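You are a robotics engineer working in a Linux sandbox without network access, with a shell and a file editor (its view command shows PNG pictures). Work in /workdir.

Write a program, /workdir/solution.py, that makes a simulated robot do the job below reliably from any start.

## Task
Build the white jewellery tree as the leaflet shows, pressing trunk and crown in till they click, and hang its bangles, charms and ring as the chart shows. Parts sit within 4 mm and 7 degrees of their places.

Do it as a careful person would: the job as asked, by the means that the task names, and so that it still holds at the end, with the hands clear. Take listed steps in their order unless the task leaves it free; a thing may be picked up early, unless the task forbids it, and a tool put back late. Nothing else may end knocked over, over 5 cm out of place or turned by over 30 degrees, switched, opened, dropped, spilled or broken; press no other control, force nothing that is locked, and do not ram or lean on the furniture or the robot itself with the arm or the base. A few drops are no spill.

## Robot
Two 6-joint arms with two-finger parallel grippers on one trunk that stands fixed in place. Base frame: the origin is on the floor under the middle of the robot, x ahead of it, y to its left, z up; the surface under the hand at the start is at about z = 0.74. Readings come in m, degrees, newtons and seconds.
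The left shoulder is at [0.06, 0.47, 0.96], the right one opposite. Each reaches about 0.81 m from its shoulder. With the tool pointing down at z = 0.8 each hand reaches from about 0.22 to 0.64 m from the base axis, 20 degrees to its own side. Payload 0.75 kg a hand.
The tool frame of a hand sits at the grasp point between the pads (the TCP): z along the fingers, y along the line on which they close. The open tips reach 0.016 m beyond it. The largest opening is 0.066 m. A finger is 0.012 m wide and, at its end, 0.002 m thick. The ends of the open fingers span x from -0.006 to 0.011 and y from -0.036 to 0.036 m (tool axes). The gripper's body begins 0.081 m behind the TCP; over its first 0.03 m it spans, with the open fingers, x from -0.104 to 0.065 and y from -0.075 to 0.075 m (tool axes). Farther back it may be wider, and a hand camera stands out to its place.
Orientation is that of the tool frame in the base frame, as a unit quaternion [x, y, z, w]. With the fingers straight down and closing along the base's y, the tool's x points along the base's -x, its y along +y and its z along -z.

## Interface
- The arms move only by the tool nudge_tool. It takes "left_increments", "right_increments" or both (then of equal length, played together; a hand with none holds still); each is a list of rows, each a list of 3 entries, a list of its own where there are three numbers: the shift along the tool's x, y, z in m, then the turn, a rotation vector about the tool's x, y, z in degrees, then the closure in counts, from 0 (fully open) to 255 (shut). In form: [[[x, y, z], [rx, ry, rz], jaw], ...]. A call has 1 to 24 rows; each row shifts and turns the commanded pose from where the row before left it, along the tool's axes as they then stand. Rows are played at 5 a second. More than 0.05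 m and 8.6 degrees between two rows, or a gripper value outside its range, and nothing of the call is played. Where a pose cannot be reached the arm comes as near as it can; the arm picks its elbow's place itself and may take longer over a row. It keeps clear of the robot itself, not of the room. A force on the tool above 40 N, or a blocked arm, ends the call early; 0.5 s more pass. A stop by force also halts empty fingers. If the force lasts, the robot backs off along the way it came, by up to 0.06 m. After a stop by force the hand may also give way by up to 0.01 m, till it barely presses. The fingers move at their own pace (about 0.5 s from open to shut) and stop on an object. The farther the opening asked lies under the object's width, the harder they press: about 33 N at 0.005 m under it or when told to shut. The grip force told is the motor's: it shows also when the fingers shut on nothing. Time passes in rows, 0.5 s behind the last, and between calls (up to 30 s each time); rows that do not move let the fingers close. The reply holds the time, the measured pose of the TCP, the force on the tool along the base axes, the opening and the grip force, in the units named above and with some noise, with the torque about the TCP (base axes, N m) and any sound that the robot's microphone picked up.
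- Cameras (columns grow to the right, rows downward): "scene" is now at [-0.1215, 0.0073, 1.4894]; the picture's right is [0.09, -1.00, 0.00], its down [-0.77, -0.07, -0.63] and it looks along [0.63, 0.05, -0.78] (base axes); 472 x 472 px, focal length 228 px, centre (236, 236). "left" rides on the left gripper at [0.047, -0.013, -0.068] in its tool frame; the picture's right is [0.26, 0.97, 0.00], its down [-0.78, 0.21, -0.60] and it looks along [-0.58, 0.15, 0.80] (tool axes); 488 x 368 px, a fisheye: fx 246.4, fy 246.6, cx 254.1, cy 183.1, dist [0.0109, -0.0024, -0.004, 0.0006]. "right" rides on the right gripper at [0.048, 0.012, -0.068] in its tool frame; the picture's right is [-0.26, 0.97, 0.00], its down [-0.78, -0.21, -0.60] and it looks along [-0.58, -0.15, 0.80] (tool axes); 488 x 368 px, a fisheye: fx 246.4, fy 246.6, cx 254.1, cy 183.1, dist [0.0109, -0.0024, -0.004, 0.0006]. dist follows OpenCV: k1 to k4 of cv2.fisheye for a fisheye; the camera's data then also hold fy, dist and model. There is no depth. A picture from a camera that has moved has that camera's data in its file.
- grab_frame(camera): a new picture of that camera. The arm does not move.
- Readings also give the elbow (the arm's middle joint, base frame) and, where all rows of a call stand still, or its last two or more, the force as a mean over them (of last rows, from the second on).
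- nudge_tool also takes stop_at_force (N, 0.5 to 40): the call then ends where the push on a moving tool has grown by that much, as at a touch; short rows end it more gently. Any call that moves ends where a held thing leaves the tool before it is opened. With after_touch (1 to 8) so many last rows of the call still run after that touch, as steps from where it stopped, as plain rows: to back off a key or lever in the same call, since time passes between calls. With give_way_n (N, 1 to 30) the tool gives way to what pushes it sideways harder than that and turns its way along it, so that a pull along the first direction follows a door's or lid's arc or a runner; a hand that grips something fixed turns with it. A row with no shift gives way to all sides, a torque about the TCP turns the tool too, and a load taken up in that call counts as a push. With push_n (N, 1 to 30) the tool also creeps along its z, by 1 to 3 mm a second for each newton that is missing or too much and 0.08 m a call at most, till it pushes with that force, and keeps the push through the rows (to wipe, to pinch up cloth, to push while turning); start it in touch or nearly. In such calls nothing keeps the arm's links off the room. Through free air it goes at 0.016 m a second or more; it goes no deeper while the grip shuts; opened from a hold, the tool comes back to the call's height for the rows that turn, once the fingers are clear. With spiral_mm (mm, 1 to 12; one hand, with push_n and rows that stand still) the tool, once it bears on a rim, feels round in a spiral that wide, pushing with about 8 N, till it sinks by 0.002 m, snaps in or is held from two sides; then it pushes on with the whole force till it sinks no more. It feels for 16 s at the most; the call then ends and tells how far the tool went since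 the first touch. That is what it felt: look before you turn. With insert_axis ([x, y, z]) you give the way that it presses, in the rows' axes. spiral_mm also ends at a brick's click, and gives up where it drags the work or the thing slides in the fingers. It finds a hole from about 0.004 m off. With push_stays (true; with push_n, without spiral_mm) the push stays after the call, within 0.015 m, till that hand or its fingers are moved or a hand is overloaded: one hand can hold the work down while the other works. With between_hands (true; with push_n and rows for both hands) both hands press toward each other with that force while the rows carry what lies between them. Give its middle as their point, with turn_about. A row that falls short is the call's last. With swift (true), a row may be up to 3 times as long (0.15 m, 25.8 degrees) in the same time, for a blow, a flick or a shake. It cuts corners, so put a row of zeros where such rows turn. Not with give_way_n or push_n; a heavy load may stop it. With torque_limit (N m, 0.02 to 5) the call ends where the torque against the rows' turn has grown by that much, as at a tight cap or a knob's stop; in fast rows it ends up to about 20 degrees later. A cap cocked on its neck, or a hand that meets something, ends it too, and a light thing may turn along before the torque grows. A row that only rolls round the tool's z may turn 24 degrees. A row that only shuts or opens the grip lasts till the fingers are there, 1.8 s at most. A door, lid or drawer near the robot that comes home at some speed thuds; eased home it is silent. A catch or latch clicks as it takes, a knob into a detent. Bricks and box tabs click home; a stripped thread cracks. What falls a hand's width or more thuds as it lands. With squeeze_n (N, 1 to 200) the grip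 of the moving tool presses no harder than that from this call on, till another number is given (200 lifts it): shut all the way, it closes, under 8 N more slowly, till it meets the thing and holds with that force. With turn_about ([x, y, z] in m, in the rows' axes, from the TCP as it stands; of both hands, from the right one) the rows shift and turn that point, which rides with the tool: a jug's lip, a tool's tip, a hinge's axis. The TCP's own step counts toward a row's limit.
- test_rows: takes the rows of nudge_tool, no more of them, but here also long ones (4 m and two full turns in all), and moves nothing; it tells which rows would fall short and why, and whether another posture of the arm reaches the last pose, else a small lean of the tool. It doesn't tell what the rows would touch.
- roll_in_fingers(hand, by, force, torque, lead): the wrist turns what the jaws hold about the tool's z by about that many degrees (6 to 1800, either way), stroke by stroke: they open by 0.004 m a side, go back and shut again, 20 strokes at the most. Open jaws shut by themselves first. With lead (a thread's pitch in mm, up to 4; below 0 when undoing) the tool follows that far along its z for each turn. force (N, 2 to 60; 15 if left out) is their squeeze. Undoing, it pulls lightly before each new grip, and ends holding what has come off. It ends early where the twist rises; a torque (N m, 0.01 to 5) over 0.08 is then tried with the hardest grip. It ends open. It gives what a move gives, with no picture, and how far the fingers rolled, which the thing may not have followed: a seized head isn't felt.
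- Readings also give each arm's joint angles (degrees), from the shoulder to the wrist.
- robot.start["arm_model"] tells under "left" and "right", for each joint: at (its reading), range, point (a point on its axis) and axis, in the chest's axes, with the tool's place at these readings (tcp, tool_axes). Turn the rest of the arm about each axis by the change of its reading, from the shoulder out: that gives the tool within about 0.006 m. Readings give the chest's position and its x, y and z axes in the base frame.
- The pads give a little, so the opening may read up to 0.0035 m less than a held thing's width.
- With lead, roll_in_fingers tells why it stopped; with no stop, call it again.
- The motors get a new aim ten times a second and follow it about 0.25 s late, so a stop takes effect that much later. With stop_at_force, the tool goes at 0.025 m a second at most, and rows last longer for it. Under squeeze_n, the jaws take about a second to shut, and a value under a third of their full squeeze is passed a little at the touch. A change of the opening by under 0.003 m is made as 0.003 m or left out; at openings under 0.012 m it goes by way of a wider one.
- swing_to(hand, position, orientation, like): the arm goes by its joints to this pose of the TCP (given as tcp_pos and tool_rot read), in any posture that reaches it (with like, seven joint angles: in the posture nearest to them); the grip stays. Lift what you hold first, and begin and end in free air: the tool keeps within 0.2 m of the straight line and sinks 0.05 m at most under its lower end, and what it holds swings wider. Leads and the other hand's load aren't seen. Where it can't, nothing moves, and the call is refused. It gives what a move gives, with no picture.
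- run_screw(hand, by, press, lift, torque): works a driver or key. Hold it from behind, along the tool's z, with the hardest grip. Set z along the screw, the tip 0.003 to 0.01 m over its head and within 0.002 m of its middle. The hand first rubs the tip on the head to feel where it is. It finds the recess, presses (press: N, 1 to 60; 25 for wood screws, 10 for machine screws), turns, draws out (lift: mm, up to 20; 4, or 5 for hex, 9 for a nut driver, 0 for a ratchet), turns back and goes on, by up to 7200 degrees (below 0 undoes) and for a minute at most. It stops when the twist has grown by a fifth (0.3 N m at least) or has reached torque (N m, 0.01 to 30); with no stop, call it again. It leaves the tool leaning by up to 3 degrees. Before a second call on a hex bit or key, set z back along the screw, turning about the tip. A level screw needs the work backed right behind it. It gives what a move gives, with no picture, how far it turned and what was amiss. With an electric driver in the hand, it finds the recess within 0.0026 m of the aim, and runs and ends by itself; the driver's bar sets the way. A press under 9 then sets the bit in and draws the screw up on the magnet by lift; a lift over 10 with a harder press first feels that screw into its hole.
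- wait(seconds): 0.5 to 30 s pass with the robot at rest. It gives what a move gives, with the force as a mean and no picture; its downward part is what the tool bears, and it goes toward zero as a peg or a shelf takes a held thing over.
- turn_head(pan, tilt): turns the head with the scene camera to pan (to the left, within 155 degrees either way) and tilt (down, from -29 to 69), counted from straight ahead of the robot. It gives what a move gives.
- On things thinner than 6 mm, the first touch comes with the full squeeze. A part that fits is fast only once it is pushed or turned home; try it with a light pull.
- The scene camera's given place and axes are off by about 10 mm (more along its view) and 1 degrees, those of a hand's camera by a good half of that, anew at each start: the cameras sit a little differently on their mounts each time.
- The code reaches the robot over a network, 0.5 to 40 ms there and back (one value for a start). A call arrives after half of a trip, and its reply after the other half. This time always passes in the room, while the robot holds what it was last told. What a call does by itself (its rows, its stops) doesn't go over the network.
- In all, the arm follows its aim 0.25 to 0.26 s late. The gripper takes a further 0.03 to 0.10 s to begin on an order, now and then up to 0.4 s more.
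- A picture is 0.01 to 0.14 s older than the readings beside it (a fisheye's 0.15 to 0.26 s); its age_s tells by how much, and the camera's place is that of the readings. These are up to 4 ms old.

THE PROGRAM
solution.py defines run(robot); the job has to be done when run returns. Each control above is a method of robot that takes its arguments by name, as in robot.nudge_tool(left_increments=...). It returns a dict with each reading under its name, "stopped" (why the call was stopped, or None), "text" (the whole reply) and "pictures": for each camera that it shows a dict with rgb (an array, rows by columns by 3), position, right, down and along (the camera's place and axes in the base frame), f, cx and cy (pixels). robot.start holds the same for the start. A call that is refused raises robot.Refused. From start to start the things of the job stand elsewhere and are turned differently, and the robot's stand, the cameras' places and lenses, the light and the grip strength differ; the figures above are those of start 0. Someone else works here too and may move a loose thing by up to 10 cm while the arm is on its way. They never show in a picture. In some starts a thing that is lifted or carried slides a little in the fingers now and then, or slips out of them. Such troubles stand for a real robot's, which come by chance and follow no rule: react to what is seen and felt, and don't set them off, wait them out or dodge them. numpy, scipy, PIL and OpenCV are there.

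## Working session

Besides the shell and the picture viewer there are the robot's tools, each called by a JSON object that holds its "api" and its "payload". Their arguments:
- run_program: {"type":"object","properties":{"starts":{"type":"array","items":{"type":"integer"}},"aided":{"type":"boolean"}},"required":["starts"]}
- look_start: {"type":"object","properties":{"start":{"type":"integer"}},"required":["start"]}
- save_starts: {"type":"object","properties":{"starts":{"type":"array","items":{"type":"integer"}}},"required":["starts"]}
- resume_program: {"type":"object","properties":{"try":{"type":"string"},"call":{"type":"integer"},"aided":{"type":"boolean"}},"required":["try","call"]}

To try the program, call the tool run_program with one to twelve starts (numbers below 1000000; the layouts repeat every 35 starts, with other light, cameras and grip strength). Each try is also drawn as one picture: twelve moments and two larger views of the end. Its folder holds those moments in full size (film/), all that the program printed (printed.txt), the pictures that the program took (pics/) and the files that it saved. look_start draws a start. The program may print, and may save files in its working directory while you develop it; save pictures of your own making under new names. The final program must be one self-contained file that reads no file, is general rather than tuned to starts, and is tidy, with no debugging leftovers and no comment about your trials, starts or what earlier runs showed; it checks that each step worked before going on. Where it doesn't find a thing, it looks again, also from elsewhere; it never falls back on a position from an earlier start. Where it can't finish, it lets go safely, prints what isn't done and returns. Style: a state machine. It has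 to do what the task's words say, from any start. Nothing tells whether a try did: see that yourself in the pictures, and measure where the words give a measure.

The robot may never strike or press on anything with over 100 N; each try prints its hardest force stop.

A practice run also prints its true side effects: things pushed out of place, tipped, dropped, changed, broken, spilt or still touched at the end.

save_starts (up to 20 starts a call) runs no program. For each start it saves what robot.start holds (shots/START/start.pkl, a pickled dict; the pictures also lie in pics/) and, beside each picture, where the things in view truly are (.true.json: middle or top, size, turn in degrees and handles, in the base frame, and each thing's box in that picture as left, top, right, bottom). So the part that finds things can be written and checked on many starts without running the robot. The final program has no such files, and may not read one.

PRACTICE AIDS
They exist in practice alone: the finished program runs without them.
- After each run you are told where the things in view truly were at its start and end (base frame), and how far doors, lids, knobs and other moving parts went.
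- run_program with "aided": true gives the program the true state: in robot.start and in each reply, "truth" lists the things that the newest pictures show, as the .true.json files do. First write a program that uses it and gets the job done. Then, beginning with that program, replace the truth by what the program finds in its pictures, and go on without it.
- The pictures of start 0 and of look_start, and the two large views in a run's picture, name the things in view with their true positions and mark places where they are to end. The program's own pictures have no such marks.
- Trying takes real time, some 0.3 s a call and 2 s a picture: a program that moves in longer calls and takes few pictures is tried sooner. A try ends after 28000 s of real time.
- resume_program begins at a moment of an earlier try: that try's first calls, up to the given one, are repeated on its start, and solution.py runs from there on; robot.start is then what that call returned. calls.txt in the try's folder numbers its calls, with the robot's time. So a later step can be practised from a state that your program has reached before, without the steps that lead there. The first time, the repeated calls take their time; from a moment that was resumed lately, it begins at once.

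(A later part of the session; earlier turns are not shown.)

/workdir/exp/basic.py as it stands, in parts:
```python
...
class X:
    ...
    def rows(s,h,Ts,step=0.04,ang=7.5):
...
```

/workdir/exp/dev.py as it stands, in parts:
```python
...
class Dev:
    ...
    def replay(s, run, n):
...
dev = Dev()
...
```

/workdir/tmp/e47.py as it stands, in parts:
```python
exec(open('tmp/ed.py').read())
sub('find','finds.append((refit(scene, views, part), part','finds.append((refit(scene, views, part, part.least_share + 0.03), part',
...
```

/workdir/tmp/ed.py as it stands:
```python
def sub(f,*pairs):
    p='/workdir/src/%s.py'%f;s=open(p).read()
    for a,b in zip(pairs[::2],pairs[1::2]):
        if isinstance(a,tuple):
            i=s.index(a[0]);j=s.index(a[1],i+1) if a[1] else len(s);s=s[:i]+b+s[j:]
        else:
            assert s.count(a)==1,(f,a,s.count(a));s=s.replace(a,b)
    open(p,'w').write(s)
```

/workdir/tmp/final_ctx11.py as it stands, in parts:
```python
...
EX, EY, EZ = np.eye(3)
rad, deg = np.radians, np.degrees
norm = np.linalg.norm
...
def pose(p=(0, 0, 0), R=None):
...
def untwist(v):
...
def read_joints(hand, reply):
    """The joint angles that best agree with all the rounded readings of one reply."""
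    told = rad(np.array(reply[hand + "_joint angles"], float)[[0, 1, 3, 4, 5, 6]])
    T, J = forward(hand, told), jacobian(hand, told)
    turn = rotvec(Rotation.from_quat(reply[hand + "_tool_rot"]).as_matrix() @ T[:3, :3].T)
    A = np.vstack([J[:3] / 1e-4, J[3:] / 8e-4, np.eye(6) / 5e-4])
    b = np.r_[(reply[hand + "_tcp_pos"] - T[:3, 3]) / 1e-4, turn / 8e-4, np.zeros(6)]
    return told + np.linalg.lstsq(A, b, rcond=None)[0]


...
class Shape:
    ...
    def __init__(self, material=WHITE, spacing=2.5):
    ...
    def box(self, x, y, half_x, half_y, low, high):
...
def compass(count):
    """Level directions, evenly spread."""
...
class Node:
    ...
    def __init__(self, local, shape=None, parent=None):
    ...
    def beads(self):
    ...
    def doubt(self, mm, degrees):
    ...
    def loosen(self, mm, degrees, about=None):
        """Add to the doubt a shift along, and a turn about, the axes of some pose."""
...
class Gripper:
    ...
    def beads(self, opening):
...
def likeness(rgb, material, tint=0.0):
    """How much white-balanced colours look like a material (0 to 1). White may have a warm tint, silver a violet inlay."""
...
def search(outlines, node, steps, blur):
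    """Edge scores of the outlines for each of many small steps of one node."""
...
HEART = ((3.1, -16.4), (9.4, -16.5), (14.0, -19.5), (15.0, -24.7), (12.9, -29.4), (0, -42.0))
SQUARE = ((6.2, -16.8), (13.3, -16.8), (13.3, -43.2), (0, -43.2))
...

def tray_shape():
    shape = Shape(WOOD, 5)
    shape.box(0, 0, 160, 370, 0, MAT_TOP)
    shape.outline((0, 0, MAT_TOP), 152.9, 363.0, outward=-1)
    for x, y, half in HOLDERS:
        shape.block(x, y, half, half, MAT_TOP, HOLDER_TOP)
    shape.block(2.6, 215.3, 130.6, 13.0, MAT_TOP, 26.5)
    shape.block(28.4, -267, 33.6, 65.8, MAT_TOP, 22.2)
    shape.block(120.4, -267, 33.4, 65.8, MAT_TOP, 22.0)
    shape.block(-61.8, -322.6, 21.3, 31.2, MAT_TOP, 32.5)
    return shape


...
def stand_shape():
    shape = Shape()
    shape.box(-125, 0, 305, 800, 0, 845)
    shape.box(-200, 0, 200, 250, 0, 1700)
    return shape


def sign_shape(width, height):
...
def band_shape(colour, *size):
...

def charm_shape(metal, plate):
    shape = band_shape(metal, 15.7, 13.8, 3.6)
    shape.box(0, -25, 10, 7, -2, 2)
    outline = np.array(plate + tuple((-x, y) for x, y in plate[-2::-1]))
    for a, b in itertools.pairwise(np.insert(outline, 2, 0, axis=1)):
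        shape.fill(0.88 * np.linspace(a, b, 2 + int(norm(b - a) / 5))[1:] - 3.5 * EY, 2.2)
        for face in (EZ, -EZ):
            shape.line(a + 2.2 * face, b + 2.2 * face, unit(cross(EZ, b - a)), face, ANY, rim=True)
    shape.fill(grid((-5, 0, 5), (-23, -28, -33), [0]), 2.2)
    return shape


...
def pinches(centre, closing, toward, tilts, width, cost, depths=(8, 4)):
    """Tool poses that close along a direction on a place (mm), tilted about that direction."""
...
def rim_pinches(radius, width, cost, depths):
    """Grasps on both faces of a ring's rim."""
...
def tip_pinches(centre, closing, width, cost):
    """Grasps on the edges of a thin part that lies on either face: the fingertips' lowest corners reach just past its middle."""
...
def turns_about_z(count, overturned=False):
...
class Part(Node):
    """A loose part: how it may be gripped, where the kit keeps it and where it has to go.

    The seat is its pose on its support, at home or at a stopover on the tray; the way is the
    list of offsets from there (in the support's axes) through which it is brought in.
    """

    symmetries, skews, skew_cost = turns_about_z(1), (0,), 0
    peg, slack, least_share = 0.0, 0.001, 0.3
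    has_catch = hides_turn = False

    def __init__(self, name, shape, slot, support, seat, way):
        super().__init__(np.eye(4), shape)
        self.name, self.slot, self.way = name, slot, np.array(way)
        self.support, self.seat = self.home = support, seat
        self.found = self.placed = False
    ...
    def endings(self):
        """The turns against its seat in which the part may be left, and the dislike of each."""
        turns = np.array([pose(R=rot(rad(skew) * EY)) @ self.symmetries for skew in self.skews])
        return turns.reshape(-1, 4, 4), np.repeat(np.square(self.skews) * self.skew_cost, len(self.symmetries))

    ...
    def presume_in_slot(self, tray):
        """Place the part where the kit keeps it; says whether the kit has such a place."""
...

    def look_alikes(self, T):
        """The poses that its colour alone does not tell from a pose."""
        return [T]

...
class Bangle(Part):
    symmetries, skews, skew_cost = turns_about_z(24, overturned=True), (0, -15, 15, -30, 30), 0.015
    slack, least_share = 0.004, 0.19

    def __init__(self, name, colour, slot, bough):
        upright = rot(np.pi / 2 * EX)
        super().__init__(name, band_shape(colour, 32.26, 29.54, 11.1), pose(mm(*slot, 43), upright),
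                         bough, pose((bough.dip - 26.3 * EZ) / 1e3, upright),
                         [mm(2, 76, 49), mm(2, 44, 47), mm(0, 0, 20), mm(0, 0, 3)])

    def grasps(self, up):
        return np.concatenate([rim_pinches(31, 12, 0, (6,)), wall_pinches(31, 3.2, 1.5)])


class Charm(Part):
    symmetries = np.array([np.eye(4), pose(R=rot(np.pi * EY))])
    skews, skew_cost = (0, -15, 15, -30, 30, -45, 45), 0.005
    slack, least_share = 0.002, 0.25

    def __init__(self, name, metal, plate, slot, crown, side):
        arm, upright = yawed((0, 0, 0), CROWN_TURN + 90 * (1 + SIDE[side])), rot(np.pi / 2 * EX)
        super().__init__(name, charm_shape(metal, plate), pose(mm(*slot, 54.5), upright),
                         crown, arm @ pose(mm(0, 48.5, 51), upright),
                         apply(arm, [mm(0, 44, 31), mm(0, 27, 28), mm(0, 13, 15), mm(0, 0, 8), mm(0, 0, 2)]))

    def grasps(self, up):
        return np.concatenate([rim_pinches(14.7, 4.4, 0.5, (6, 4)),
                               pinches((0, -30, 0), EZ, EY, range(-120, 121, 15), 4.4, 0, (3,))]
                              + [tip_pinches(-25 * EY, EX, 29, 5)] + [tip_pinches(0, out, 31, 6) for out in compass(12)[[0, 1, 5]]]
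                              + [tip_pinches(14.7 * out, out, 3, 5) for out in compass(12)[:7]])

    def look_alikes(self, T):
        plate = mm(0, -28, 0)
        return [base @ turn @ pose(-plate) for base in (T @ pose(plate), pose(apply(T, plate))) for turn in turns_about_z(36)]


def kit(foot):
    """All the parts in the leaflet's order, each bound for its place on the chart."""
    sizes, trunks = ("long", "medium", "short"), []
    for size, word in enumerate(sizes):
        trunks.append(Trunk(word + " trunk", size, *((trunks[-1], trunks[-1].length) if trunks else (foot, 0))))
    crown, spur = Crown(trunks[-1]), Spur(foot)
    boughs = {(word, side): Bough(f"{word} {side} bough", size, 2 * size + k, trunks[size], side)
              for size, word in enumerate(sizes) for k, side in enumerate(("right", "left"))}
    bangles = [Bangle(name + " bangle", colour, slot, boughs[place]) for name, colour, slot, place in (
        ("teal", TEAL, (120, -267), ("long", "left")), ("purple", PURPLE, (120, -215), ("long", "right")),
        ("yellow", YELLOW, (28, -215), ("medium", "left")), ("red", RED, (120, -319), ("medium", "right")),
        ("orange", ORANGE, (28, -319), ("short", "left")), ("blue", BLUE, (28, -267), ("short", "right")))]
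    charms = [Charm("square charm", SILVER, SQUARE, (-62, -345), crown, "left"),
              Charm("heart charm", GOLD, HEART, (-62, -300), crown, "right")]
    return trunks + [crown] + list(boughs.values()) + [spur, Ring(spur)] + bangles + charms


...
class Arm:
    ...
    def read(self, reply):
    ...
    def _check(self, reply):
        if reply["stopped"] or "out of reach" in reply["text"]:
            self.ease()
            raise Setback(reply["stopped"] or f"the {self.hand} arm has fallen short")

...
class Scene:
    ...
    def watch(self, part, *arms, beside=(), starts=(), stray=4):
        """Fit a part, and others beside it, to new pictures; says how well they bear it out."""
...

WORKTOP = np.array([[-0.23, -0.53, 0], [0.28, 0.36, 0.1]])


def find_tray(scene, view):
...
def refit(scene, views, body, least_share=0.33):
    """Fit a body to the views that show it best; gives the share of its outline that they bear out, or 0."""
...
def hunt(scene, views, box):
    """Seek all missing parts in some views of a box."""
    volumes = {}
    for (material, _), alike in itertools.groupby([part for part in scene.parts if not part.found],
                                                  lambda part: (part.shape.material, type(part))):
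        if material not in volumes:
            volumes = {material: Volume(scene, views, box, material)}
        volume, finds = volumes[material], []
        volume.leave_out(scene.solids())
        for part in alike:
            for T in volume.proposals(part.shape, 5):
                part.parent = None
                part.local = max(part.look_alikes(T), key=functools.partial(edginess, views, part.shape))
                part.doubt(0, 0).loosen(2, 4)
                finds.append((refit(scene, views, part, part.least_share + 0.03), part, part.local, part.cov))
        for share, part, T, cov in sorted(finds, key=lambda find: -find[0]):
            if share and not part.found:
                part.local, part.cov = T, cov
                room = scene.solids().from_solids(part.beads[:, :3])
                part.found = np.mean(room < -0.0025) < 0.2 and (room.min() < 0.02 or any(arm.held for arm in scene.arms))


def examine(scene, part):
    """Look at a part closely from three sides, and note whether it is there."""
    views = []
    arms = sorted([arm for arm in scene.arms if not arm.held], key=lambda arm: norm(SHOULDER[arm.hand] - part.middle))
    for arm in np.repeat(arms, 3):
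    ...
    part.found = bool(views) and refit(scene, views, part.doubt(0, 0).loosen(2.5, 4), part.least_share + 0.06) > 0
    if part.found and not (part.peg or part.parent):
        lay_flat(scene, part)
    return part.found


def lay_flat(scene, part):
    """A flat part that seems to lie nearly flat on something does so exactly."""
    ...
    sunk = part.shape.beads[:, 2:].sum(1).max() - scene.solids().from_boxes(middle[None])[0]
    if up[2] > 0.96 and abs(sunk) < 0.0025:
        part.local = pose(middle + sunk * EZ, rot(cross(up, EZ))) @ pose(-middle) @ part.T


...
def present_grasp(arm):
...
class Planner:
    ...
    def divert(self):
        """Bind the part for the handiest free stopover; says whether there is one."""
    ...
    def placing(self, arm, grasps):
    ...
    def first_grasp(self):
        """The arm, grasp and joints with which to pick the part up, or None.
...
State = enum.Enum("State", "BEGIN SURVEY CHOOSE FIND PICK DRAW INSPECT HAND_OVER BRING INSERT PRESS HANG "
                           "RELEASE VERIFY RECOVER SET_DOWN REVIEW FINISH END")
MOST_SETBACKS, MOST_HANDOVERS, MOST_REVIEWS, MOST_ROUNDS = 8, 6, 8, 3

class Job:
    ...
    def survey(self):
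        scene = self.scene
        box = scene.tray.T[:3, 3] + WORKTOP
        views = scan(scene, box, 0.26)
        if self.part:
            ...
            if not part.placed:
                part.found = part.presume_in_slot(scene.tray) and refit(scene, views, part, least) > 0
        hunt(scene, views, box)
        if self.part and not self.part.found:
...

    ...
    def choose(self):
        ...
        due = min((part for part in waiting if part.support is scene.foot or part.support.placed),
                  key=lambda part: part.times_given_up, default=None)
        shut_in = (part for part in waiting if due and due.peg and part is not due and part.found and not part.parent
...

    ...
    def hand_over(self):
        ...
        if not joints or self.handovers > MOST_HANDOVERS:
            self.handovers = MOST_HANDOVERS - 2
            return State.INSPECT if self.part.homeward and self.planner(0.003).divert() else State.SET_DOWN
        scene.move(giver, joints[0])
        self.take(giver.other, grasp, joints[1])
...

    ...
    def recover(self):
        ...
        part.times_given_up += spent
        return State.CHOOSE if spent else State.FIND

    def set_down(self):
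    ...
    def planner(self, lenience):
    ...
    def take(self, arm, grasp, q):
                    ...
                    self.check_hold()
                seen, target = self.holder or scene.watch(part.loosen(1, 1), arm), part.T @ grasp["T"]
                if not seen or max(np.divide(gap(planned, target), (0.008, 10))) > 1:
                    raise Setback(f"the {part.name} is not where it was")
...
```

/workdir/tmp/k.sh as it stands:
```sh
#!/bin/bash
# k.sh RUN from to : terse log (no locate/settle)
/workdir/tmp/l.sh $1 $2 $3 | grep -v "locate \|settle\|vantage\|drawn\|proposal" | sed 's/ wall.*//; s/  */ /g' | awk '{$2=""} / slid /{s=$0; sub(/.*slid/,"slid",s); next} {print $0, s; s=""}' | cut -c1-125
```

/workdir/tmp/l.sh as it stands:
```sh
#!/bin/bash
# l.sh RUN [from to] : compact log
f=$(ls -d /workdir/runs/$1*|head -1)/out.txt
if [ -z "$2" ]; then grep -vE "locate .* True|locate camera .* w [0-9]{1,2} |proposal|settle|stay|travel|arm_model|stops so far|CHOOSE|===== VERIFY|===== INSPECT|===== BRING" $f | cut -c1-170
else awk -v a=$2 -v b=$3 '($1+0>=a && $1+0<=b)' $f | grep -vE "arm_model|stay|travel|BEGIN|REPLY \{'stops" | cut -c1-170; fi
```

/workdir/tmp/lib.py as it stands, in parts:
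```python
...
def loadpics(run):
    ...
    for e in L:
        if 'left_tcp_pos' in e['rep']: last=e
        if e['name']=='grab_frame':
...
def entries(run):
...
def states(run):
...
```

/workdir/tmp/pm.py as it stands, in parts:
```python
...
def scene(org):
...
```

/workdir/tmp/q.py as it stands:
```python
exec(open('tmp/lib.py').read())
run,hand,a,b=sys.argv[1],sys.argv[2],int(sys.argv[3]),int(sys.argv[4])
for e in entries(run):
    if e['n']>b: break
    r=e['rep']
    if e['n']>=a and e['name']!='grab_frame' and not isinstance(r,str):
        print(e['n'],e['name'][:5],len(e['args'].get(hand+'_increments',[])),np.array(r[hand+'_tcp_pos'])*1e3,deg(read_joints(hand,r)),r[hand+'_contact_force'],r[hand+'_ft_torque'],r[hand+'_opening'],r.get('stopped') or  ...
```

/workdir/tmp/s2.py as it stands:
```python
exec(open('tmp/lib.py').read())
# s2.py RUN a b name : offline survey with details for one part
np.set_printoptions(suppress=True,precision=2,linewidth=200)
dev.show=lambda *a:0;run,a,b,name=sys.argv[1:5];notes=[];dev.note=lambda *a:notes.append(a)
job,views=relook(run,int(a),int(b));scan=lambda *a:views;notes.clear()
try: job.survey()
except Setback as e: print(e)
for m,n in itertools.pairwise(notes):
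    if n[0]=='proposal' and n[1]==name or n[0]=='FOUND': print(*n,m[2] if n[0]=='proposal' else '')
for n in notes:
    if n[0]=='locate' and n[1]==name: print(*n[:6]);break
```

```bash
cd /workdir; for a in "58 1647 1649" "58 523 525" "62 1383 1384" "67 342 344"; do set -- $a; awk -v a=$2 -v b=$3 '$1>=a && $1<=b' runs/025_start$1/out.txt | grep "travel\|settle" | sed 's/  */ /g' | cut -c1-220; done; python3 tmp/q.py 025_start58 left 1646 1650;  python3 tmp/q.py 025_start58 right 522 526; grep -h -B1 "fallen short" runs/025*/out.txt | cut -c1-200; cat > tmp/fs.py <<'E'
exec(open('tmp/lib.py').read())
import re
np.set_printoptions(suppress=True,precision=3,linewidth=200)
for a in sys.argv[1:]:
    r,n=a.split(':');n=int(n)
    for e in entries(r):
        if n-3<=e['n']<=n and 'out of reach' in e['rep']['text']:
            t=e['rep']['text'];i=t.index('out of reach');print(a,t[max(0,i-60):i+230].replace('\n',' '));h=list(e['args'])[0].split('_')[0]
            print('   ',e['rep'][h+'_tcp_pos'],e['rep'][h+'_joint angles'],len(e['args'][h+'_increments']))
        if e['n']>n:break
E
python3 tmp/fs.py 025_start64:51 025_start64:1599 025_start66:1618 025_start67:1386 024_start52:713
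```

```text
1648 2888.1 travel left [ 63.74 62.64 44.21 -17.33 75.42 -75.41] [ 0.59 -0.94 0.08 -0.15 -0.21 -0.04] [-1. 1. -1.] [-0.15 -0.33 -0.84] miss 11.5
 524 947.1 travel right [ 71.19 48.6 77.89 -40.91 56.38 106.93] [ 0.82 -1.27 -0.41 -0.34 0.7 0.14] [-1. 1. 1.] [-0.15 -0.27 0.16] miss 16.6
1383 2374.6 travel right [ 47.72 32.5 103.29 -6.15 48.99 88.48] [ 0.09 -1.99 -0.33 0.35 1.9 -0.77] [1. 1. 1.] [ 0.15 -0.16 0.19] miss 15.9
 342 577.1 settle right [-1.87 -1.44 -5.07 -0.26 0.38 -0.1 ] step [0.02 0.33 0. ] got [ 0.01 0.02 -0.1 ] lead [ 0.12 0.24 -0.79 -0.2 0.5 0.48] [0. 3. 0.]
 343 578.0 settle right [-1.73 -1.52 -5.11 -0.16 0.34 -0.19] step [0.01 0.35 0. ] got [ 0.09 0.08 -0.08] lead [ 0.04 0.34 -0.71 0.79 0.69 -0.66] [0. 4. 0.]
1646 nudge 6 [358.6 -23.1 784.6] [ 64.43  60.27  45.38 -16.95  76.49 -75.86] [-4.9, 8.2, 2.3] [0.17, 0.11, 0.08] 0.0546 
1648 nudge 4 [363.  -26.8 775.9] [ 64.33  61.7   44.3  -17.47  75.21 -75.46] [-7.5, 10.5, 9.1] [0.31, 0.18, 0.11] 0.0541 
1649 nudge 2 [363.5 -27.  775.3] [ 64.36  61.69  44.48 -17.68  74.89 -75.37] [6.9, -16.6, -0.4] [0.25, 0.07, 0.06] 0.0542 
1650 nudge 8 [348.2 -23.5 812.9] [ 65.53  56.02  48.3  -17.27  77.51 -75.58] [8.3, -16.4, -4.0] [-0.24, -0.15, -0.11] 0.0546 
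522 nudge 6 [320.9  -9.6 784.6] [ 72.66  47.16  77.46 -40.6   59.29 107.22] [-1.7, -5.7, 2.7] [-0.1, 0.03, -0.14] 0.0339 
524 nudge 4 [327.2  -5.3 782.7] [ 72.01  47.33  77.48 -41.25  57.08 107.07] [-6.1, 0.8, 20.6] [0.07, -0.04, 0.03] 0.0331 
525 nudge 2 [327.1  -5.1 782.7] [ 72.02  47.33  77.5  -41.3   57.01 107.01] [-0.7, -2.7, -1.6] [0.18, 0.0, 0.16] 0.0339 
526 nudge 7 [303.5  -7.1 801.9] [ 74.81  44.91  78.32 -40.29  61.7  107.51] [1.3, 3.6, -5.3] [0.13, -0.05, 0.14] 0.0339 
  49   85.5 vantage right 2.5
  51   89.4 SETBACK SURVEY the right arm has fallen short
--
1596 2646.8 vantage left 4.2
1599 2654.7 SETBACK SURVEY the left arm has fallen short
--
1613 2638.2 vantage left 1.4
1618 2653.4 SETBACK FIND the left arm has fallen short
--
 364  623.2 locate spur blur 2.6 share 0.64 w 88 True  [ 0.32  0.91 -0.3   0.4   0.28 -2.61] [0.33 0.54 0.37 0.53 0.24 1.18] |
 366  625.1 SETBACK PICK the right arm has fallen short
--
1383 2530.6 ===== BRING orange bangle wall 3355 cpu 340 mem 252
1386 2539.7 SETBACK BRING the left arm has fallen short
025_start64:51 0, -95.1] right_elbow: [-0.0612, -0.6111, 1.203] right hand out of reach, approached as far as the arm can: row 12 (row 12: the arm would meet the robot's body; short by 0.009 m and 1.0 degrees) right joints allow a turn about the tool's z of: [270.0, 0.0] chest position: [-0.0001, 0.0001,
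    [0.237, -0.4541, 0.9369] [49.3, -48.6, 0.0, 160.9, -44.0, 63.0, -95.1] 16
025_start64:1599  83.9, 68.8] left_elbow: [-0.066, 0.5499, 1.2271] left hand out of reach, approached as far as the arm can: row 5 (row 5: the arm would meet the robot's body; short by 0.011 m and 5.0 degrees) right_tcp_pos: [0.2423, -0.0334, 0.9472] right_tool_rot: [-0.227, 0.953, -0.202, -0.011] right_co
    [0.1589, 0.4468, 0.9415] [32.5, -40.5, 0.0, 148.4, -9.7, 83.9, 68.8] 22
025_start66:1618 26.4, -12.1] left_elbow: [-0.0402, 0.6358, 1.197] left hand out of reach, approached as far as the arm can: row 11 (row 11: the arm can't take that pose from this posture; short by 0.015 m and 2.0 degrees) right_tcp_pos: [0.4877, -0.1399, 1.0059] right_tool_rot: [0.954, 0.126, 0.116, -0.24
    [0.0914, 0.4503, 1.6274] [58.9, -50.5, 0.0, 88.6, 10.9, -26.4, -12.1] 18
025_start67:1386  74.7, -14.1] left_elbow: [-0.1079, 0.459, 1.215] left hand out of reach, approached as far as the arm can: row 7 (row 7: the arm can't take that pose from this posture; short by 0.023 m and 5.0 degrees) right_tcp_pos: [0.4322, -0.2125, 0.915] right_tool_rot: [-0.31, 0.695, 0.641, 0.101] r
    [0.246, 0.5262, 1.3934] [-3.8, -44.6, 0.0, 80.2, -13.2, 74.7, -14.1] 23
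024_start52:713 3.2, -168.9] left_elbow: [-0.0319, 0.5338, 1.244] left hand out of reach, approached as far as the arm can: row 17 (row 17: the arm would meet the robot's body; short by 0.011 m and 1.0 degrees) right_tcp_pos: [0.5634, -0.1369, 1.0048] right_tool_rot: [-0.422, 0.414, 0.728, 0.347] right_co
    [0.2746, 0.449, 0.8855] [34.8, -32.8, 0.0, 169.3, -74.5, 33.2, -168.9] 24
```

```bash
cd /workdir && export OMP_NUM_THREADS=1 OPENBLAS_NUM_THREADS=1; cat > tmp/cz.py <<'E'
exec(open('tmp/lib.py').read())
import re,collections
np.set_printoptions(suppress=True,precision=2,linewidth=200)
P=[];K=[]
for r in sys.argv[1:]:
    txt=open('runs/%s/out.txt'%r).read();tray=np.array(re.search(r'tray \[(.*)\]',txt)[1].split(),float)/1e3
    S=states(r);prev=None;k=0
    for e in entries(r):
        rep=e['rep']
        if isinstance(rep,str) or 'left_tcp_pos' not in rep: continue
        while k+1<len(S) and S[k+1][0]<e['n']: k+=1
        if e['name']=='nudge_tool':
            h=list(e['args'])[0].split('_')[0];rows=e['args'][h+'_increments']
            if rows[0][2]==255 and prev[h+'_grip_force']>15 and prev[h+'_opening']>0.0005:
                T=pose(prev[h+'_tcp_pos'],Rotation.from_quat(prev[h+'_tool_rot']).as_matrix())
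                for a,b,_ in rows:
                    T=T@untwist(np.r_[a,rad(b)])
                    if norm(a)>0.004: P.append(T[:3,3]-tray);K.append((S[k][1],(S[k][2] or ['x'])[0].split()[-1]))
        prev=rep
P=np.array(P)*1e3
for key in sorted(set(K)):
    p=P[[k==key for k in K]]
    if len(p)>150: print(key,len(p),'front %.2f back %.2f side %.2f'%((p[:,0]<-130).mean(),(p[:,0]>130).mean(),(abs(p[:,1])>350).mean()),np.percentile(p[:,2],[50,90,99]).round())
p=P;print(len(p),'front %.2f back %.2f side %.2f'%((p[:,0]<-130).mean(),(p[:,0]>130).mean(),(abs(p[:,1])>350).mean()),np.percentile(p[:,2],[50,90,99]).round())
E
python3 tmp/cz.py 025_start{58,63,64,65,66,77}; grep -h "left the tool" runs/02[34]_*/out.txt | grep SETBACK; grep -c "REPLY.*left the tool" runs/025*/out.txt; grep "REPLY.*left the tool" runs/025*/out.txt | cut -c1-100
```

```text
('BRING', 'bangle') 1002 front 0.00 back 0.05 side 0.02 [239. 440. 624.]
('BRING', 'bough') 901 front 0.01 back 0.03 side 0.01 [211. 385. 675.]
('BRING', 'charm') 294 front 0.00 back 0.00 side 0.00 [335. 473. 556.]
('BRING', 'ring') 182 front 0.00 back 0.00 side 0.00 [137. 260. 325.]
('BRING', 'spur') 231 front 0.02 back 0.00 side 0.00 [130. 267. 318.]
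('BRING', 'trunk') 313 front 0.00 back 0.00 side 0.00 [205. 282. 445.]
('DRAW', 'bangle') 312 front 0.00 back 0.03 side 0.00 [109. 130. 140.]
('DRAW', 'bough') 340 front 0.02 back 0.03 side 0.00 [ 73.  92. 100.]
('DRAW', 'trunk') 164 front 0.26 back 0.12 side 0.05 [ 77. 120. 136.]
('HAND_OVER', 'bough') 425 front 0.06 back 0.00 side 0.00 [173. 230. 275.]
('HANG', 'bangle') 636 front 0.00 back 0.01 side 0.00 [213. 290. 315.]
('INSERT', 'bough') 159 front 0.00 back 0.00 side 0.00 [216. 276. 293.]
('INSPECT', 'bangle') 1078 front 0.00 back 0.06 side 0.01 [190. 423. 562.]
('INSPECT', 'bough') 1468 front 0.02 back 0.03 side 0.02 [171. 271. 447.]
('INSPECT', 'charm') 361 front 0.00 back 0.00 side 0.01 [169. 322. 537.]
('INSPECT', 'ring') 223 front 0.09 back 0.08 side 0.11 [134. 379. 448.]
('INSPECT', 'spur') 234 front 0.04 back 0.04 side 0.00 [133. 169. 207.]
('INSPECT', 'trunk') 356 front 0.15 back 0.03 side 0.01 [166. 223. 271.]
10050 front 0.03 back 0.03 side 0.02 [175. 334. 532.]
1595 2238.6 SETBACK BRING stopped in row 17 (right hand): the held thing left the tool; the commanded pose is now the measured one
runs/025_start58/out.txt:0
runs/025_start60/out.txt:0
runs/025_start61/out.txt:0
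runs/025_start62/out.txt:0
runs/025_start63/out.txt:0
runs/025_start64/out.txt:0
runs/025_start65/out.txt:0
runs/025_start66/out.txt:0
runs/025_start67/out.txt:0
runs/025_start77/out.txt:0
```

```bash
cd /workdir && export OMP_NUM_THREADS=1 OPENBLAS_NUM_THREADS=1; cat > tmp/w9.py <<'E'
exec(open('tmp/lib.py').read())
R=[]
for e in entries('025_start60'):
    if e['n']>1757 and e['name']=='grab_frame':
        p=list(e['rep']['pictures'].values())[0];rgb=p['rgb'];g=cv2.blur(np.float32(likeness(np.float32(rgb)*[.95,1,1.07],GREEN)),(15,15))
        v,u=np.unravel_index(g.argmax(),g.shape);R.append((g.max(),e['n'],cv2.getRectSubPix(rgb[...,::-1].copy(),(160,160),(float(u),float(v)))))
R.sort(key=lambda r:-r[0]);print([(round(r[0],2),r[1]) for r in R[:12]])
cv2.imwrite('tmp/a.png',np.vstack([np.hstack([r[2] for r in R[k:k+6]]) for k in (0,6)]))
E
python3 tmp/w9.py
```

```text
[(np.float32(0.3), 1810), (np.float32(0.25), 1967), (np.float32(0.24), 1899), (np.float32(0.23), 1875), (np.float32(0.2), 1944), (np.float32(0.19), 1821), (np.float32(0.19), 1854), (np.float32(0.18), 1833), (np.float32(0.18), 1794), (np.float32(0.17), 1984), (np.float32(0.17), 1953), (np.float32(0.17), 1825)]
```

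View /workdir/tmp/a.png

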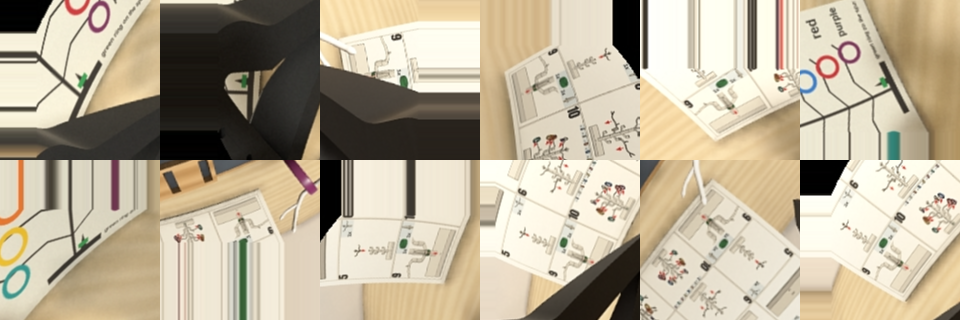

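```bash
cd /workdir && grep "green ring" runs/025_start60/out.txt | awk '$1<1760' | grep -v "proposal" | cut -c1-130 | sed 's/wall.*//' | tail -42; for r in runs/02[45]*; do echo -n "$r: "; grep "VERIFY .* True True" $r/out.txt | awk '{printf "%s ", substr($4,1,2) substr($5,1,1)}'; echo; done
```

```text
   0    0.0 DOOMED {'square charm', 'red bangle', 'medium right bough', 'green ring'}
  64  129.6 locate green ring blur 1.7 share 0.73 w 103 True  [-0.29  0.09 -1.85  0.38 -1.11  0.02] [0.15 0.15 0.25 1.38 1.43 4.  
  64  129.6 FOUND green ring True 0.73 [-150.78 -346.05   16.33] [-0.02  0.01  1.  ]
1308 2269.9 locate green ring blur 1.7 share 0.65 w 105 True  [ 0.06 -0.46  1.54  0.99  1.7   0.  ] [0.15 0.15 0.29 1.56 1.43 4.  
1308 2269.9 FOUND green ring True 0.65 [-150.68 -346.07   16.38] [-0.03  0.   -1.  ]
1736 3047.4 ===== FIND green ring 
1745 3068.4 locate green ring blur 4.2 share 0.70 w 134 True  [-0.17 -0.11  0.45 -0.93  0.13  0.  ] [0.06 0.07 0.14 0.71 0.72 4.  
1745 3068.4 ===== PICK green ring 
1748 3080.3 locate green ring blur 1.9 share 0.59 w 33 True  [-0.05  0.43 -0.61  0.11 -0.57 -0.  ] [0.42 0.77 0.22 0.61 0.73 4.12]
1750 3082.2 locate green ring blur 2.5 share 0.44 w 38 True  [ 0.04  0.38  0.45 -1.07 -1.35 -0.  ] [0.44 0.75 0.14 0.5  0.59 4.24]
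1752 3085.3 ===== DRAW green ring 
1754 3088.4 ===== INSPECT green ring 
1756 3098.0 SETBACK DROP green ring [ -75.9  -182.54  126.77]
runs/024_start36: lot met sht crT lor lol mer spT mel shr shl spT grr teb pub yeb 
runs/024_start39: lot met sht crT lor lol grr mer mel shr shl teb pub yeb reb orb blb sqc hec spT 
runs/024_start42: spT grr 
runs/024_start43: lot met sht crT lor spT lol mer mel shr shl spT grr teb pub yeb reb orb blb sqc hec 
runs/024_start48: grr lot met sht crT lor lol mer mel shr shl spT grr teb pub yeb reb orb blb sqc hec 
runs/024_start52: lot met sht crT lor lol mer mel shr shl spT grr teb pub yeb reb orb blb sqc hec 
runs/024_start53: lot met sht crT lor lol mer mel shr shl spT teb pub yeb reb orb blb sqc hec spT grr 
runs/024_start55: lot met sht crT lor lol mer spT mel shr shl spT grr teb pub yeb reb orb blb sqc hec 
runs/024_start56: lot met sht crT lor lol mer mel shr shl spT grr teb pub yeb reb orb blb sqc hec 
runs/024_start59: lot met sht crT lor lol mer mel shr shl spT teb pub yeb reb orb blb sqc hec spT grr 
runs/025_start58: lot met sht crT spT lor lol mer mel shr shl spT grr teb pub yeb reb orb blb sqc hec 
runs/025_start60: lot met sht crT lor lol mer mel shr shl spT teb pub yeb reb orb blb sqc hec spT 
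runs/025_start61: lot met lor lol mer mel spT teb pub yeb reb 
runs/025_start62: lot met sht crT lol mer spT mel shr shl spT grr teb yeb reb orb blb hec 
runs/025_start63: lot met sht crT grr lor spT lol mer mel shr shl spT grr teb pub yeb reb orb blb sqc hec 
runs/025_start64: lot met sht crT lor lol mer spT mel shr shl spT grr teb pub yeb reb orb blb sqc hec 
runs/025_start65: spT lot met sht crT lor lol mer mel shr shl spT grr teb pub yeb reb orb blb sqc hec 
runs/025_start66: lot met sht crT lor lol mer mel shr shl spT grr teb pub yeb reb orb blb sqc hec 
runs/025_start67: lot met sht crT lor lol mer mel shl teb pub yeb reb orb hec 
runs/025_start77: lot met sht crT lor lol mer mel shr shl spT grr teb pub yeb reb orb blb hec 
```

```bash
cd /workdir; for r in 025_start60 024_start53 024_start59; do a=$(grep "===== PICK spur" runs/$r/out.txt | head -1 | awk '{print $1}'); b=$(grep "VERIFY spur T" runs/$r/out.txt | head -1 | awk '{print $1}'); tmp/k.sh $r $a $b | grep -v " at \|drawn" | cut -c1-130; done; grep -h "=====" runs/02[45]*/out.txt | awk '$4=="HAND_OVER"{k=$5" "$6; sub(/ wall/,"",k); c[k]++} $4=="PICK"{k=$5" "$6; sub(/ wall/,"",k); p[k]++} END{for(k in p) printf "%s %d/%d; ", k, c[k], p[k]}'
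```

```text
933  ===== PICK spur 
933  plan left (1.1, 0) 0.0 home 
940  grip left 0.0117 0.0125 29.9 [ 1.2 -0.5 28.25] 
940  ===== DRAW spur 
947  rose [-0.71 0.83 38.54] [-5.5, 1.2, 0.1] 
947  ===== INSPECT spur 
953  place cost inf slid [ -0.62 -0.12 0.59 -19.68 -0.64 -10.86]
953  ===== HAND_OVER spur 
953  ===== INSPECT spur 
958  place cost 0.6 slid [ 0.04 -0.04 -0.01 -1.85 -0.02 -1.12]
958  ===== BRING spur 
965  ===== INSERT spur 
1011  ===== RELEASE spur 
1016  ===== VERIFY spur 
1018  VERIFY spur True True [-0.4 1.32 0.35] [-0.37 1.3 0.35 0.06 0.09 0. ] 
1018  ===== CHOOSE spur 
1018  ===== PICK teal bangle 
1018  plan right (8.8, 1) 0.0 home 
779  ===== PICK spur 
779  plan left (1.3, 0) home 
786  grip left 0.0118 0.0125 32.1 [-0.16 1.29 28.25] 
786  ===== DRAW spur 
795  rose [-0.29 0.61 37.37] [-2.2, 0.5, -0.2] 
795  ===== INSPECT spur 
801  place cost inf slid [-0.69 0.04 1.12 25.48 0.52 13.15]
801  ===== HAND_OVER spur 
801  ===== INSPECT spur 
807  place cost 0.5 slid [ -0.03 -0. 0.04 -10.05 0.27 -5.1 ]
807  ===== BRING spur 
814  ===== INSERT spur 
837  ===== RELEASE spur 
842  ===== VERIFY spur 
844  VERIFY spur True True [0.63 0.24 0.74] [ 0.61 0.3 0.74 -0.24 -0.08 0. ] 
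844  ===== CHOOSE spur 
844  ===== PICK teal bangle 
844  plan right (8.8, 1) home 
911  ===== PICK spur 
911  plan left (2.8, 0) home 
919  grip left 0.0114 0.0125 31.2 [-1.1 0.69 28.25] 
919  ===== DRAW spur 
925  rose [-0.32 -1.28 39.48] [-2.3, 1.4, -0.5] 
925  ===== INSPECT spur 
930  place cost inf slid [-0.92 -1.43 -0.6 44.36 -0.58 27.6 ]
930  ===== HAND_OVER spur 
930  ===== INSPECT spur 
938  place cost 0.7 slid [ 0.08 0.66 -0.03 -0.52 0.06 -1.95]
938  ===== BRING spur 
944  ===== INSERT spur 
969  ===== RELEASE spur 
974  ===== VERIFY spur 
976  VERIFY spur True True [0.11 1. 0.66] [0.22 0.9 0.66 0.37 0.43 0. ] 
976  ===== CHOOSE spur 
976  ===== PICK teal bangle 
976  plan right (0.5, 0) home 
heart charm 3/19; orange bangle 0/17; spur 7/41; crown 3/18; red bangle 0/21; medium right 21/21; long left 2/20; square charm 20/34; yellow bangle 20/23; long right 46/31; purple bangle 0/19; blue bangle 0/17; teal bangle 2/19; green ring 1/24; short left 2/24; medium trunk 0/20; short right 20/21; medium left 2/20; short trunk 1/20; long trunk 9/27; 
```

```bash
cd /workdir && export OMP_NUM_THREADS=1 OPENBLAS_NUM_THREADS=1 && python3 - <<'E'
exec(open('tmp/ed.py').read())
sub('job','MOST_ROUNDS = 8, 6, 8, 3','MOST_ROUNDS = 8, 6, 8, 4',
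'key=lambda part: part.times_given_up, default=None)','key=lambda part: max(part.times_given_up - 2 * bool(part.peg), 0), default=None)',
'''                part.found = part.presume_in_slot(scene.tray) and refit(scene, views, part, least) > 0
''','''                expected = part.found and part is not self.part or part.presume_in_slot(scene.tray)
                part.found = expected and refit(scene, views, part.doubt(1, 2), least) > 0
''','''        box = scene.tray.T[:3, 3] + WORKTOP
''','''        box = scene.tray.T[:3, 3] + WORKTOP + OUTSKIRTS * (self.failed is State.SURVEY and self.setbacks > 1)
''','''        return State.CHOOSE if spent else State.FIND
''','''        return State.CHOOSE if spent else State.SURVEY if self.failed is State.PICK and self.setbacks in (4, 5) else State.FIND
''','''                seen, target = self.holder or scene.watch(part.loosen(1, 1), arm), part.T @ grasp["T"]
''','''                seen = self.holder or scene.watch(part.loosen(1, 1), arm)
                lay_flat(scene, part)
                target = part.T @ grasp["T"]
''')
sub('find','''0.36, 0.1]])
''','''0.36, 0.1]])
OUTSKIRTS = np.array([[0, -0.1, 0], [0.04, 0.12, 0]])
''','''    if part.found and not (part.peg or part.parent):
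        lay_flat(scene, part)
''','''    lay_flat(scene, part)
''','''    if up[2] > 0.96 and abs(sunk) < 0.0025:''','''    if not (part.peg or part.parent) and up[2] > 0.96 and abs(sunk) < 0.0025:''',
'np.mean(room < -0.0025) < 0.2 and','np.mean(room < np.minimum(part.beads[:, 3] - 0.0035, 0)) < 0.2 and')
sub('parts','''    shape.box(-200, 0, 200, 250, 0, 1700)
''','''    shape.box(-200, 0, 200, 250, 0, 1700)
    for side in (1, -1):
        shape.box(40, 470 * side, 70, 60, 0, 990)
''','''def charm_shape(metal, plate):
    shape = band_shape(metal, 15.7, 13.8, 3.6)
''','''def charm_shape(metal, face_colour, plate):
    shape = band_shape(metal, 15.7, 13.8, 3.6)
    shape.material = face_colour
''','name, metal, plate, slot, crown','name, shape, slot, crown','super().__init__(name, charm_shape(metal, plate), pose','super().__init__(name, shape, pose',
'SILVER, SQUARE,','charm_shape(SILVER, VIOLET, SQUARE),','GOLD, HEART,','charm_shape(GOLD, GOLD, HEART),')
E
python3 - <<'E'
import glob,re,collections
D=collections.defaultdict(list)
for f in sorted(glob.glob('/workdir/runs/02[45]_*/out.txt')):
    last={}
    for l in open(f):
        m=re.search(r' REVIEW (.*) True True \[(.*)\]',l)
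        if m: last[m[1]]=[float(x) for x in m[2].split()]
    for k,v in last.items(): D[k].append(v)
for k,v in D.items():
    if 'bangle' in k or 'charm' in k: print(k,[round(x[4]) for x in v],'along',[round(x[2]) for x in v])
E
for n in 025_start77 025_start67 025_start62; do grep "===== SURVEY square" -A200 runs/$n/out.txt | grep "=====" | head -2 | cut -c1-50; done
```

```text
teal bangle [0, 1, 1, 0, 30, 3, 0, 0, 0, 29, 16, -1, 0, 1, 1, 0, 15] along [0, -1, 1, 0, -1, -3, 1, 0, 0, -1, 1, -1, 1, -1, -1, 0, -1]
purple bangle [-1, 0, 0, 0, -3, -2, 0, 0, -1, 0, -1, -4, 0, -2, 0, 0] along [-2, 0, 0, -1, 0, 1, 0, 0, 0, -2, 1, 2, 0, -1, 0, 0]
yellow bangle [0, -15, 0, 1, 1, 0, 3, 1, -1, -16, 0, -2, 0, 0, 0, 1, 2] along [1, 0, 1, 0, 0, -1, 0, 1, 1, 0, 0, 2, 0, -2, -2, 2, 1]
red bangle [14, 0, 0, -1, 0, -1, 0, -2, -1, 0, -1, -1, 2, -1, 0, 0] along [-1, 0, -1, 0, 0, -1, 1, 1, 2, 0, 1, 1, 3, -1, 0, -1]
orange bangle [31, 1, 0, 15, 1, -4, -1, 0, 16, 15, 0, 1, -1, 2, -1, 0] along [-3, 0, 1, -1, 1, 0, 1, 0, 2, -4, 0, 0, 0, 1, 1, 2]
blue bangle [0, -1, -1, -1, -1, 0, 1, -1, -1, -1, -12, 0, -1, -1, 0] along [0, 0, 0, 0, 1, 0, 0, 2, 0, 2, 1, 2, -1, -1, 0]
square charm [-4, -3, 28, 0, 0, -1, -6, 30, 0, 2, 30, 0, -1] along [0, 1, 0, -2, -1, 1, 2, 1, 0, 0, -1, -2, -1]
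heart charm [-1, 15, 15, -1, 15, 15, 14, 1, 15, 1, -44, 0, -1] along [-1, 0, 0, 1, -1, -1, 0, -1, 0, 1, 3, -1, 0]
1547 2542.1 ===== SURVEY square charm wall 3881 cp
1597 2651.9 ===== FIND square charm wall 3993 cpu 
```

```bash
cd /workdir && export OMP_NUM_THREADS=1 OPENBLAS_NUM_THREADS=1; python3 - <<'E'
import glob,re,collections
D=collections.defaultdict(list)
for f in sorted(glob.glob('/workdir/runs/02[45]_*/out.txt')):
    cur=collections.defaultdict(str)
    for l in open(f):
        m=re.search(r'===== (\w+) (.*) wall',l)
        if m: part=m[2]
        m=re.search(r' plan (\w)\w+ \((.*), (.*)\)',l)
        if m: cur[part]+=' %s:%s%s/%s'%(l.split()[0],m[1],m[2],m[3])
        m=re.search(r'place cost (\S+)',l)
        if m: cur[part]+='>'+m[1]
    for k,v in cur.items(): D[k].append(f[16]+'_'+f[23:25]+v)
for k in ('teal bangle','orange bangle','heart charm','square charm'): print(k,'|'.join(D[k]))
E
python3 tmp/s2.py 025_start77 1547 1597 "square charm" | cut -c1-120
```

```text
teal bangle 4_36 1170:r0.6/0>0.4|4_39 1343:r9.1/1>16.0|4_43 996:r8.7/1>inf>0.3|4_48 1131:r0.5/0>0.3|4_52 917:r1.4/0>1.5|4_53 844:r8.8/1>16.8|4_55 961:r1.4/0>1.4|4_56 947:r0.4/0>0.3|4_59 976:r0.5/0>0.2|5_58 1183:r1.3/0>0.9|5_60 1018:r8.8/1>16.8|5_61 1142:r9.5/1>inf>0.4|5_62 1246:r5.5/0>4.9|5_63 1283:r0.4/0>0.3|5_64 1137:r1.2/0>0.7|5_65 1253:r0.4/0>0.2|5_66 1175:r1.4/0>1.7|5_67 1072:r1.3/0>0.9|5_77 1203:r3.8/0>3.7
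orange bangle 4_39 1552:r3.8/0>3.6|4_43 1227:r9.2/1>20.3|4_48 1339:r0.4/0>0.1|4_52 1110:r0.3/0>0.1|4_53 1043:r4.2/0>4.2|4_55 1170:r0.3/0>0.1|4_56 1139:r0.4/0>0.2|4_59 1178:r0.3/0>0.1|5_58 1432:r0.3/0>0.2|5_60 1374:r3.9/0>3.7|5_62 1510:r3.9/0>3.7|5_63 1474:r0.4/0>0.2|5_64 1429:r0.4/0>0.2|5_65 1465:r0.3/0>0.1|5_66 1380:r0.3/0>0.2|5_67 1369:r0.3/0>0.3>0.2|5_77 1402:r0.3/0>0.2
heart charm 4_39 1714:r10.6/1>inf>0.6|4_43 1384:r10.2/1>inf>0.5|4_48 1498:r6.5/0>2.0|4_52 1301:r8.8/0>4.9|4_53 1223:r10.3/1>inf>0.6|4_55 1324:r10.1/0>6.8|4_56 1330:r6.6/0>2.7|4_59 1416:r5.2/0>2.8|5_58 1747:r8.4/0>0.4|5_60 1605:r8.1/0>0.4|5_62 1792:r8.9/0>0.5|5_63 1743:r6.5/0>5.5|5_64 1733:r8.2/0>0.4|5_65 1626:r6.5/0>2.6 1689:r12.6/0>11.6|5_66 1552:r6.9/0>3.4 1629:r9.8/0>0.4|5_67 1565:r8.2/0>0.4|5_77 1628:r8.2/0>0.4
square charm 4_39 1635:r13.5/1>inf>1.4|4_43 1310:r13.2/1>inf>2.0|4_48 1424:r12.9/1>inf>0.9|4_52 1193:r13.7/1>inf>inf>inf>7.7|4_53 1141:r13.2/1>inf>1.4|4_55 1257:r12.6/1>inf>1.7|4_56 1218:r12.8/1>inf>inf>inf>3.3|4_59 1258:r13.1/1 1337:r12.9/1>inf>2.5|5_58 1518:r13.6/1>inf 1639:l15.2/0 1659:l15.4/0>6.7|5_60 1460:r13.8/1 1525:r32.9/1>inf>3.9|5_62 1606:r13.9/1>inf>2.3 1721:l6.1/0 1743:l9.2/0|5_63 1650:r12.8/1>inf>1.5>2.5|5_64 1511:r12.6/1>inf 1679:l11.6/0>4.9|5_65 1549:r13.2/1>inf>1.9|5_66 1465:r12.8/1>inf>2.5|5_67 1422:r13.1/1>inf>1.9|5_77 1487:r12.9/1
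proposal square charm [ -31.62 -273.58   27.1 ] [-0.08  0.42  0.9 ] 0.61 blur 1.7 share 0.61 w 173
proposal square charm [ -31.23 -273.79   28.48] [-0.04  0.45  0.89] 0.68 blur 1.7 share 0.68 w 172
proposal square charm [ -31.54 -273.44   27.4 ] [-0.06  0.44  0.9 ] 0.63 blur 1.7 share 0.63 w 173
proposal square charm [ -31.38 -273.55   27.98] [-0.05  0.45  0.89] 0.66 blur 1.7 share 0.66 w 172
proposal square charm [ -31.25 -273.73   28.3 ] [-0.04  0.46  0.89] 0.67 blur 1.7 share 0.67 w 173
FOUND square charm True 0.68 [ -31.23 -273.79   28.48] [-0.04  0.45  0.89] 
locate square charm blur 0.9 share 0.11 w 120 False  [-0.5  -0.69  0.3  -3.22 -0.25  0.51]
```

```bash
cd /workdir && export OMP_NUM_THREADS=1 OPENBLAS_NUM_THREADS=1 && python3 - <<'E'
exec(open('tmp/ed.py').read())
sub('parts','symmetries, skews, skew_cost = turns_about_z(1), (0,), 0','symmetries, skews = turns_about_z(1), {0: 0}',
'np.repeat(np.square(self.skews) * self.skew_cost, len(self.symmetries))','np.repeat(list(self.skews.values()), len(self.symmetries))',
'symmetries, skews, skew_cost = turns_about_z(24, overturned=True), (0, -15, 15, -30, 30), 0.015','symmetries, skews = turns_about_z(24, overturned=True), HANGING_SKEWS',
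'''    skews, skew_cost = (0, -15, 15, -30, 30, -45, 45), 0.005
    slack, least_share = 0.002, 0.25''','''    skews, slack, least_share = HANGING_SKEWS, 0.002, 0.25''',
'''

def tray_shape''','''# Angles by which a hoop may hang askew on its branch, and the dislike of each.
HANGING_SKEWS = {0: 0, -3.5: 2, 3.5: 2, -25: 45, 25: 45}


def tray_shape''',
('''        return np.concatenate([rim_pinches(14.7''','''
    def look_alikes(self, T):
        plate'''),'''        spans = [(-25 * EY, EX, 29)] + [(0 * EY, out, 31) for out in compass(12)[[0, 1, 5]]]
        return np.concatenate([rim_pinches(14.7, 4.4, 0.5, (6, 4)), pinches(-30 * EY, EZ, EY, range(-120, 121, 15), 4.4, 0, (3,))]
                              + [pinches(centre, out, EZ, range(0, 360, 15), width, 2, (5,)) for centre, out, width in spans]
                              + [tip_pinches(*span, 5) for span in spans + [(14.7 * out, out, 3) for out in compass(12)[:7]]])
''')
sub('job','''            self.handovers = MOST_HANDOVERS - 2
            return State.INSPECT if self.part.homeward and self.planner(0.003).divert() else State.SET_DOWN
''','''            self.handovers, planner = MOST_HANDOVERS - 2, self.planner(0.003)
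            if planner.placing(giver, present_grasp(giver))[0][0] < 60:
                return State.BRING
            return State.INSPECT if self.part.homeward and planner.divert() else State.SET_DOWN
''')
E
cat > tmp/hs.py <<'E'
exec(open('tmp/lib.py').read())
dev.show=lambda *a:0;dev.note=lambda *a:0
for run in sys.argv[1:]:
    seen=set();print(run,end=' ')
    for n,s,p in states(run):
        if s=='PICK' and p and ('bangle' in p[0] or 'charm' in p[0]) and p[0] not in seen:
            seen.add(p[0]);job=dev.replay(run,n);t=time.time();c=job.planner(0).first_grasp()
            print(p[0][:3],c and '%s%.0f/%d w%.0f'%(c[0].hand[0],*dev.cost,c[1]['width']*1e3),'%.0fs'%(time.time()-t),end=' | ',flush=True)
    print(job.scene.tray.T[:2,3].round(2))
E
python3 tmp/hs.py 024_start{39,43,52,53} > tmp/o1.txt 2>&1 & python3 tmp/hs.py 024_start56 025_start{60,62,63}; wait; cat tmp/o1.txt
```

```text
024_start56 tea r0/0 w12 2s | pur r2/0 w12 1s | yel r9/1 w12 2s | red r0/0 w12 3s | ora r0/0 w12 2s | blu r1/0 w12 2s | squ r13/1 w4 2s | hea r3/0 w31 2s | [ 0.51 -0.06]
025_start60 tea r9/1 w12 2s | pur r1/0 w12 1s | yel r15/1 w12 2s | red r2/0 w12 2s | ora r9/1 w12 3s | blu r1/0 w12 2s | squ r14/1 w4 2s | hea r3/0 w31 2s | [0.5  0.04]
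025_start62 tea r9/1 w12 3s | yel r12/1 w12 2s | red r0/0 w12 2s | ora r12/0 w12 1s | blu r0/0 w12 2s | squ r14/1 w4 2s | hea r3/0 w31 2s | [0.46 0.04]
025_start63 tea r0/0 w12 2s | pur r1/0 w12 1s | yel r9/1 w12 2s | red r0/0 w12 2s | ora r0/0 w12 2s | blu r2/0 w12 1s | squ r13/1 w4 2s | hea r3/0 w31 2s | [ 0.51 -0.06]
024_start39 tea r9/1 w12 3s | pur r1/0 w12 1s | yel r14/1 w12 2s | red r2/0 w12 2s | ora r9/1 w12 3s | blu r1/0 w12 2s | squ r14/1 w4 2s | hea r3/0 w31 2s | [0.51 0.04]
024_start43 tea r9/1 w12 2s | pur r2/0 w12 1s | yel r13/1 w12 2s | red r6/0 w12 2s | ora r9/1 w12 2s | blu r0/0 w12 1s | squ r13/1 w4 2s | hea r3/0 w31 2s | [0.57 0.05]
024_start52 tea r1/0 w12 2s | pur r1/0 w12 2s | yel r11/1 w12 2s | red r0/0 w12 2s | ora r0/0 w12 2s | blu r1/0 w12 2s | squ r14/1 w4 2s | hea r3/0 w31 2s | [0.46 0.  ]
024_start53 tea r9/1 w12 2s | pur r1/0 w12 1s | yel r15/1 w12 2s | red r1/0 w12 2s | ora r10/1 w12 3s | blu r1/0 w12 2s | squ r13/1 w4 2s | hea r3/0 w31 2s | [0.51 0.05]
```

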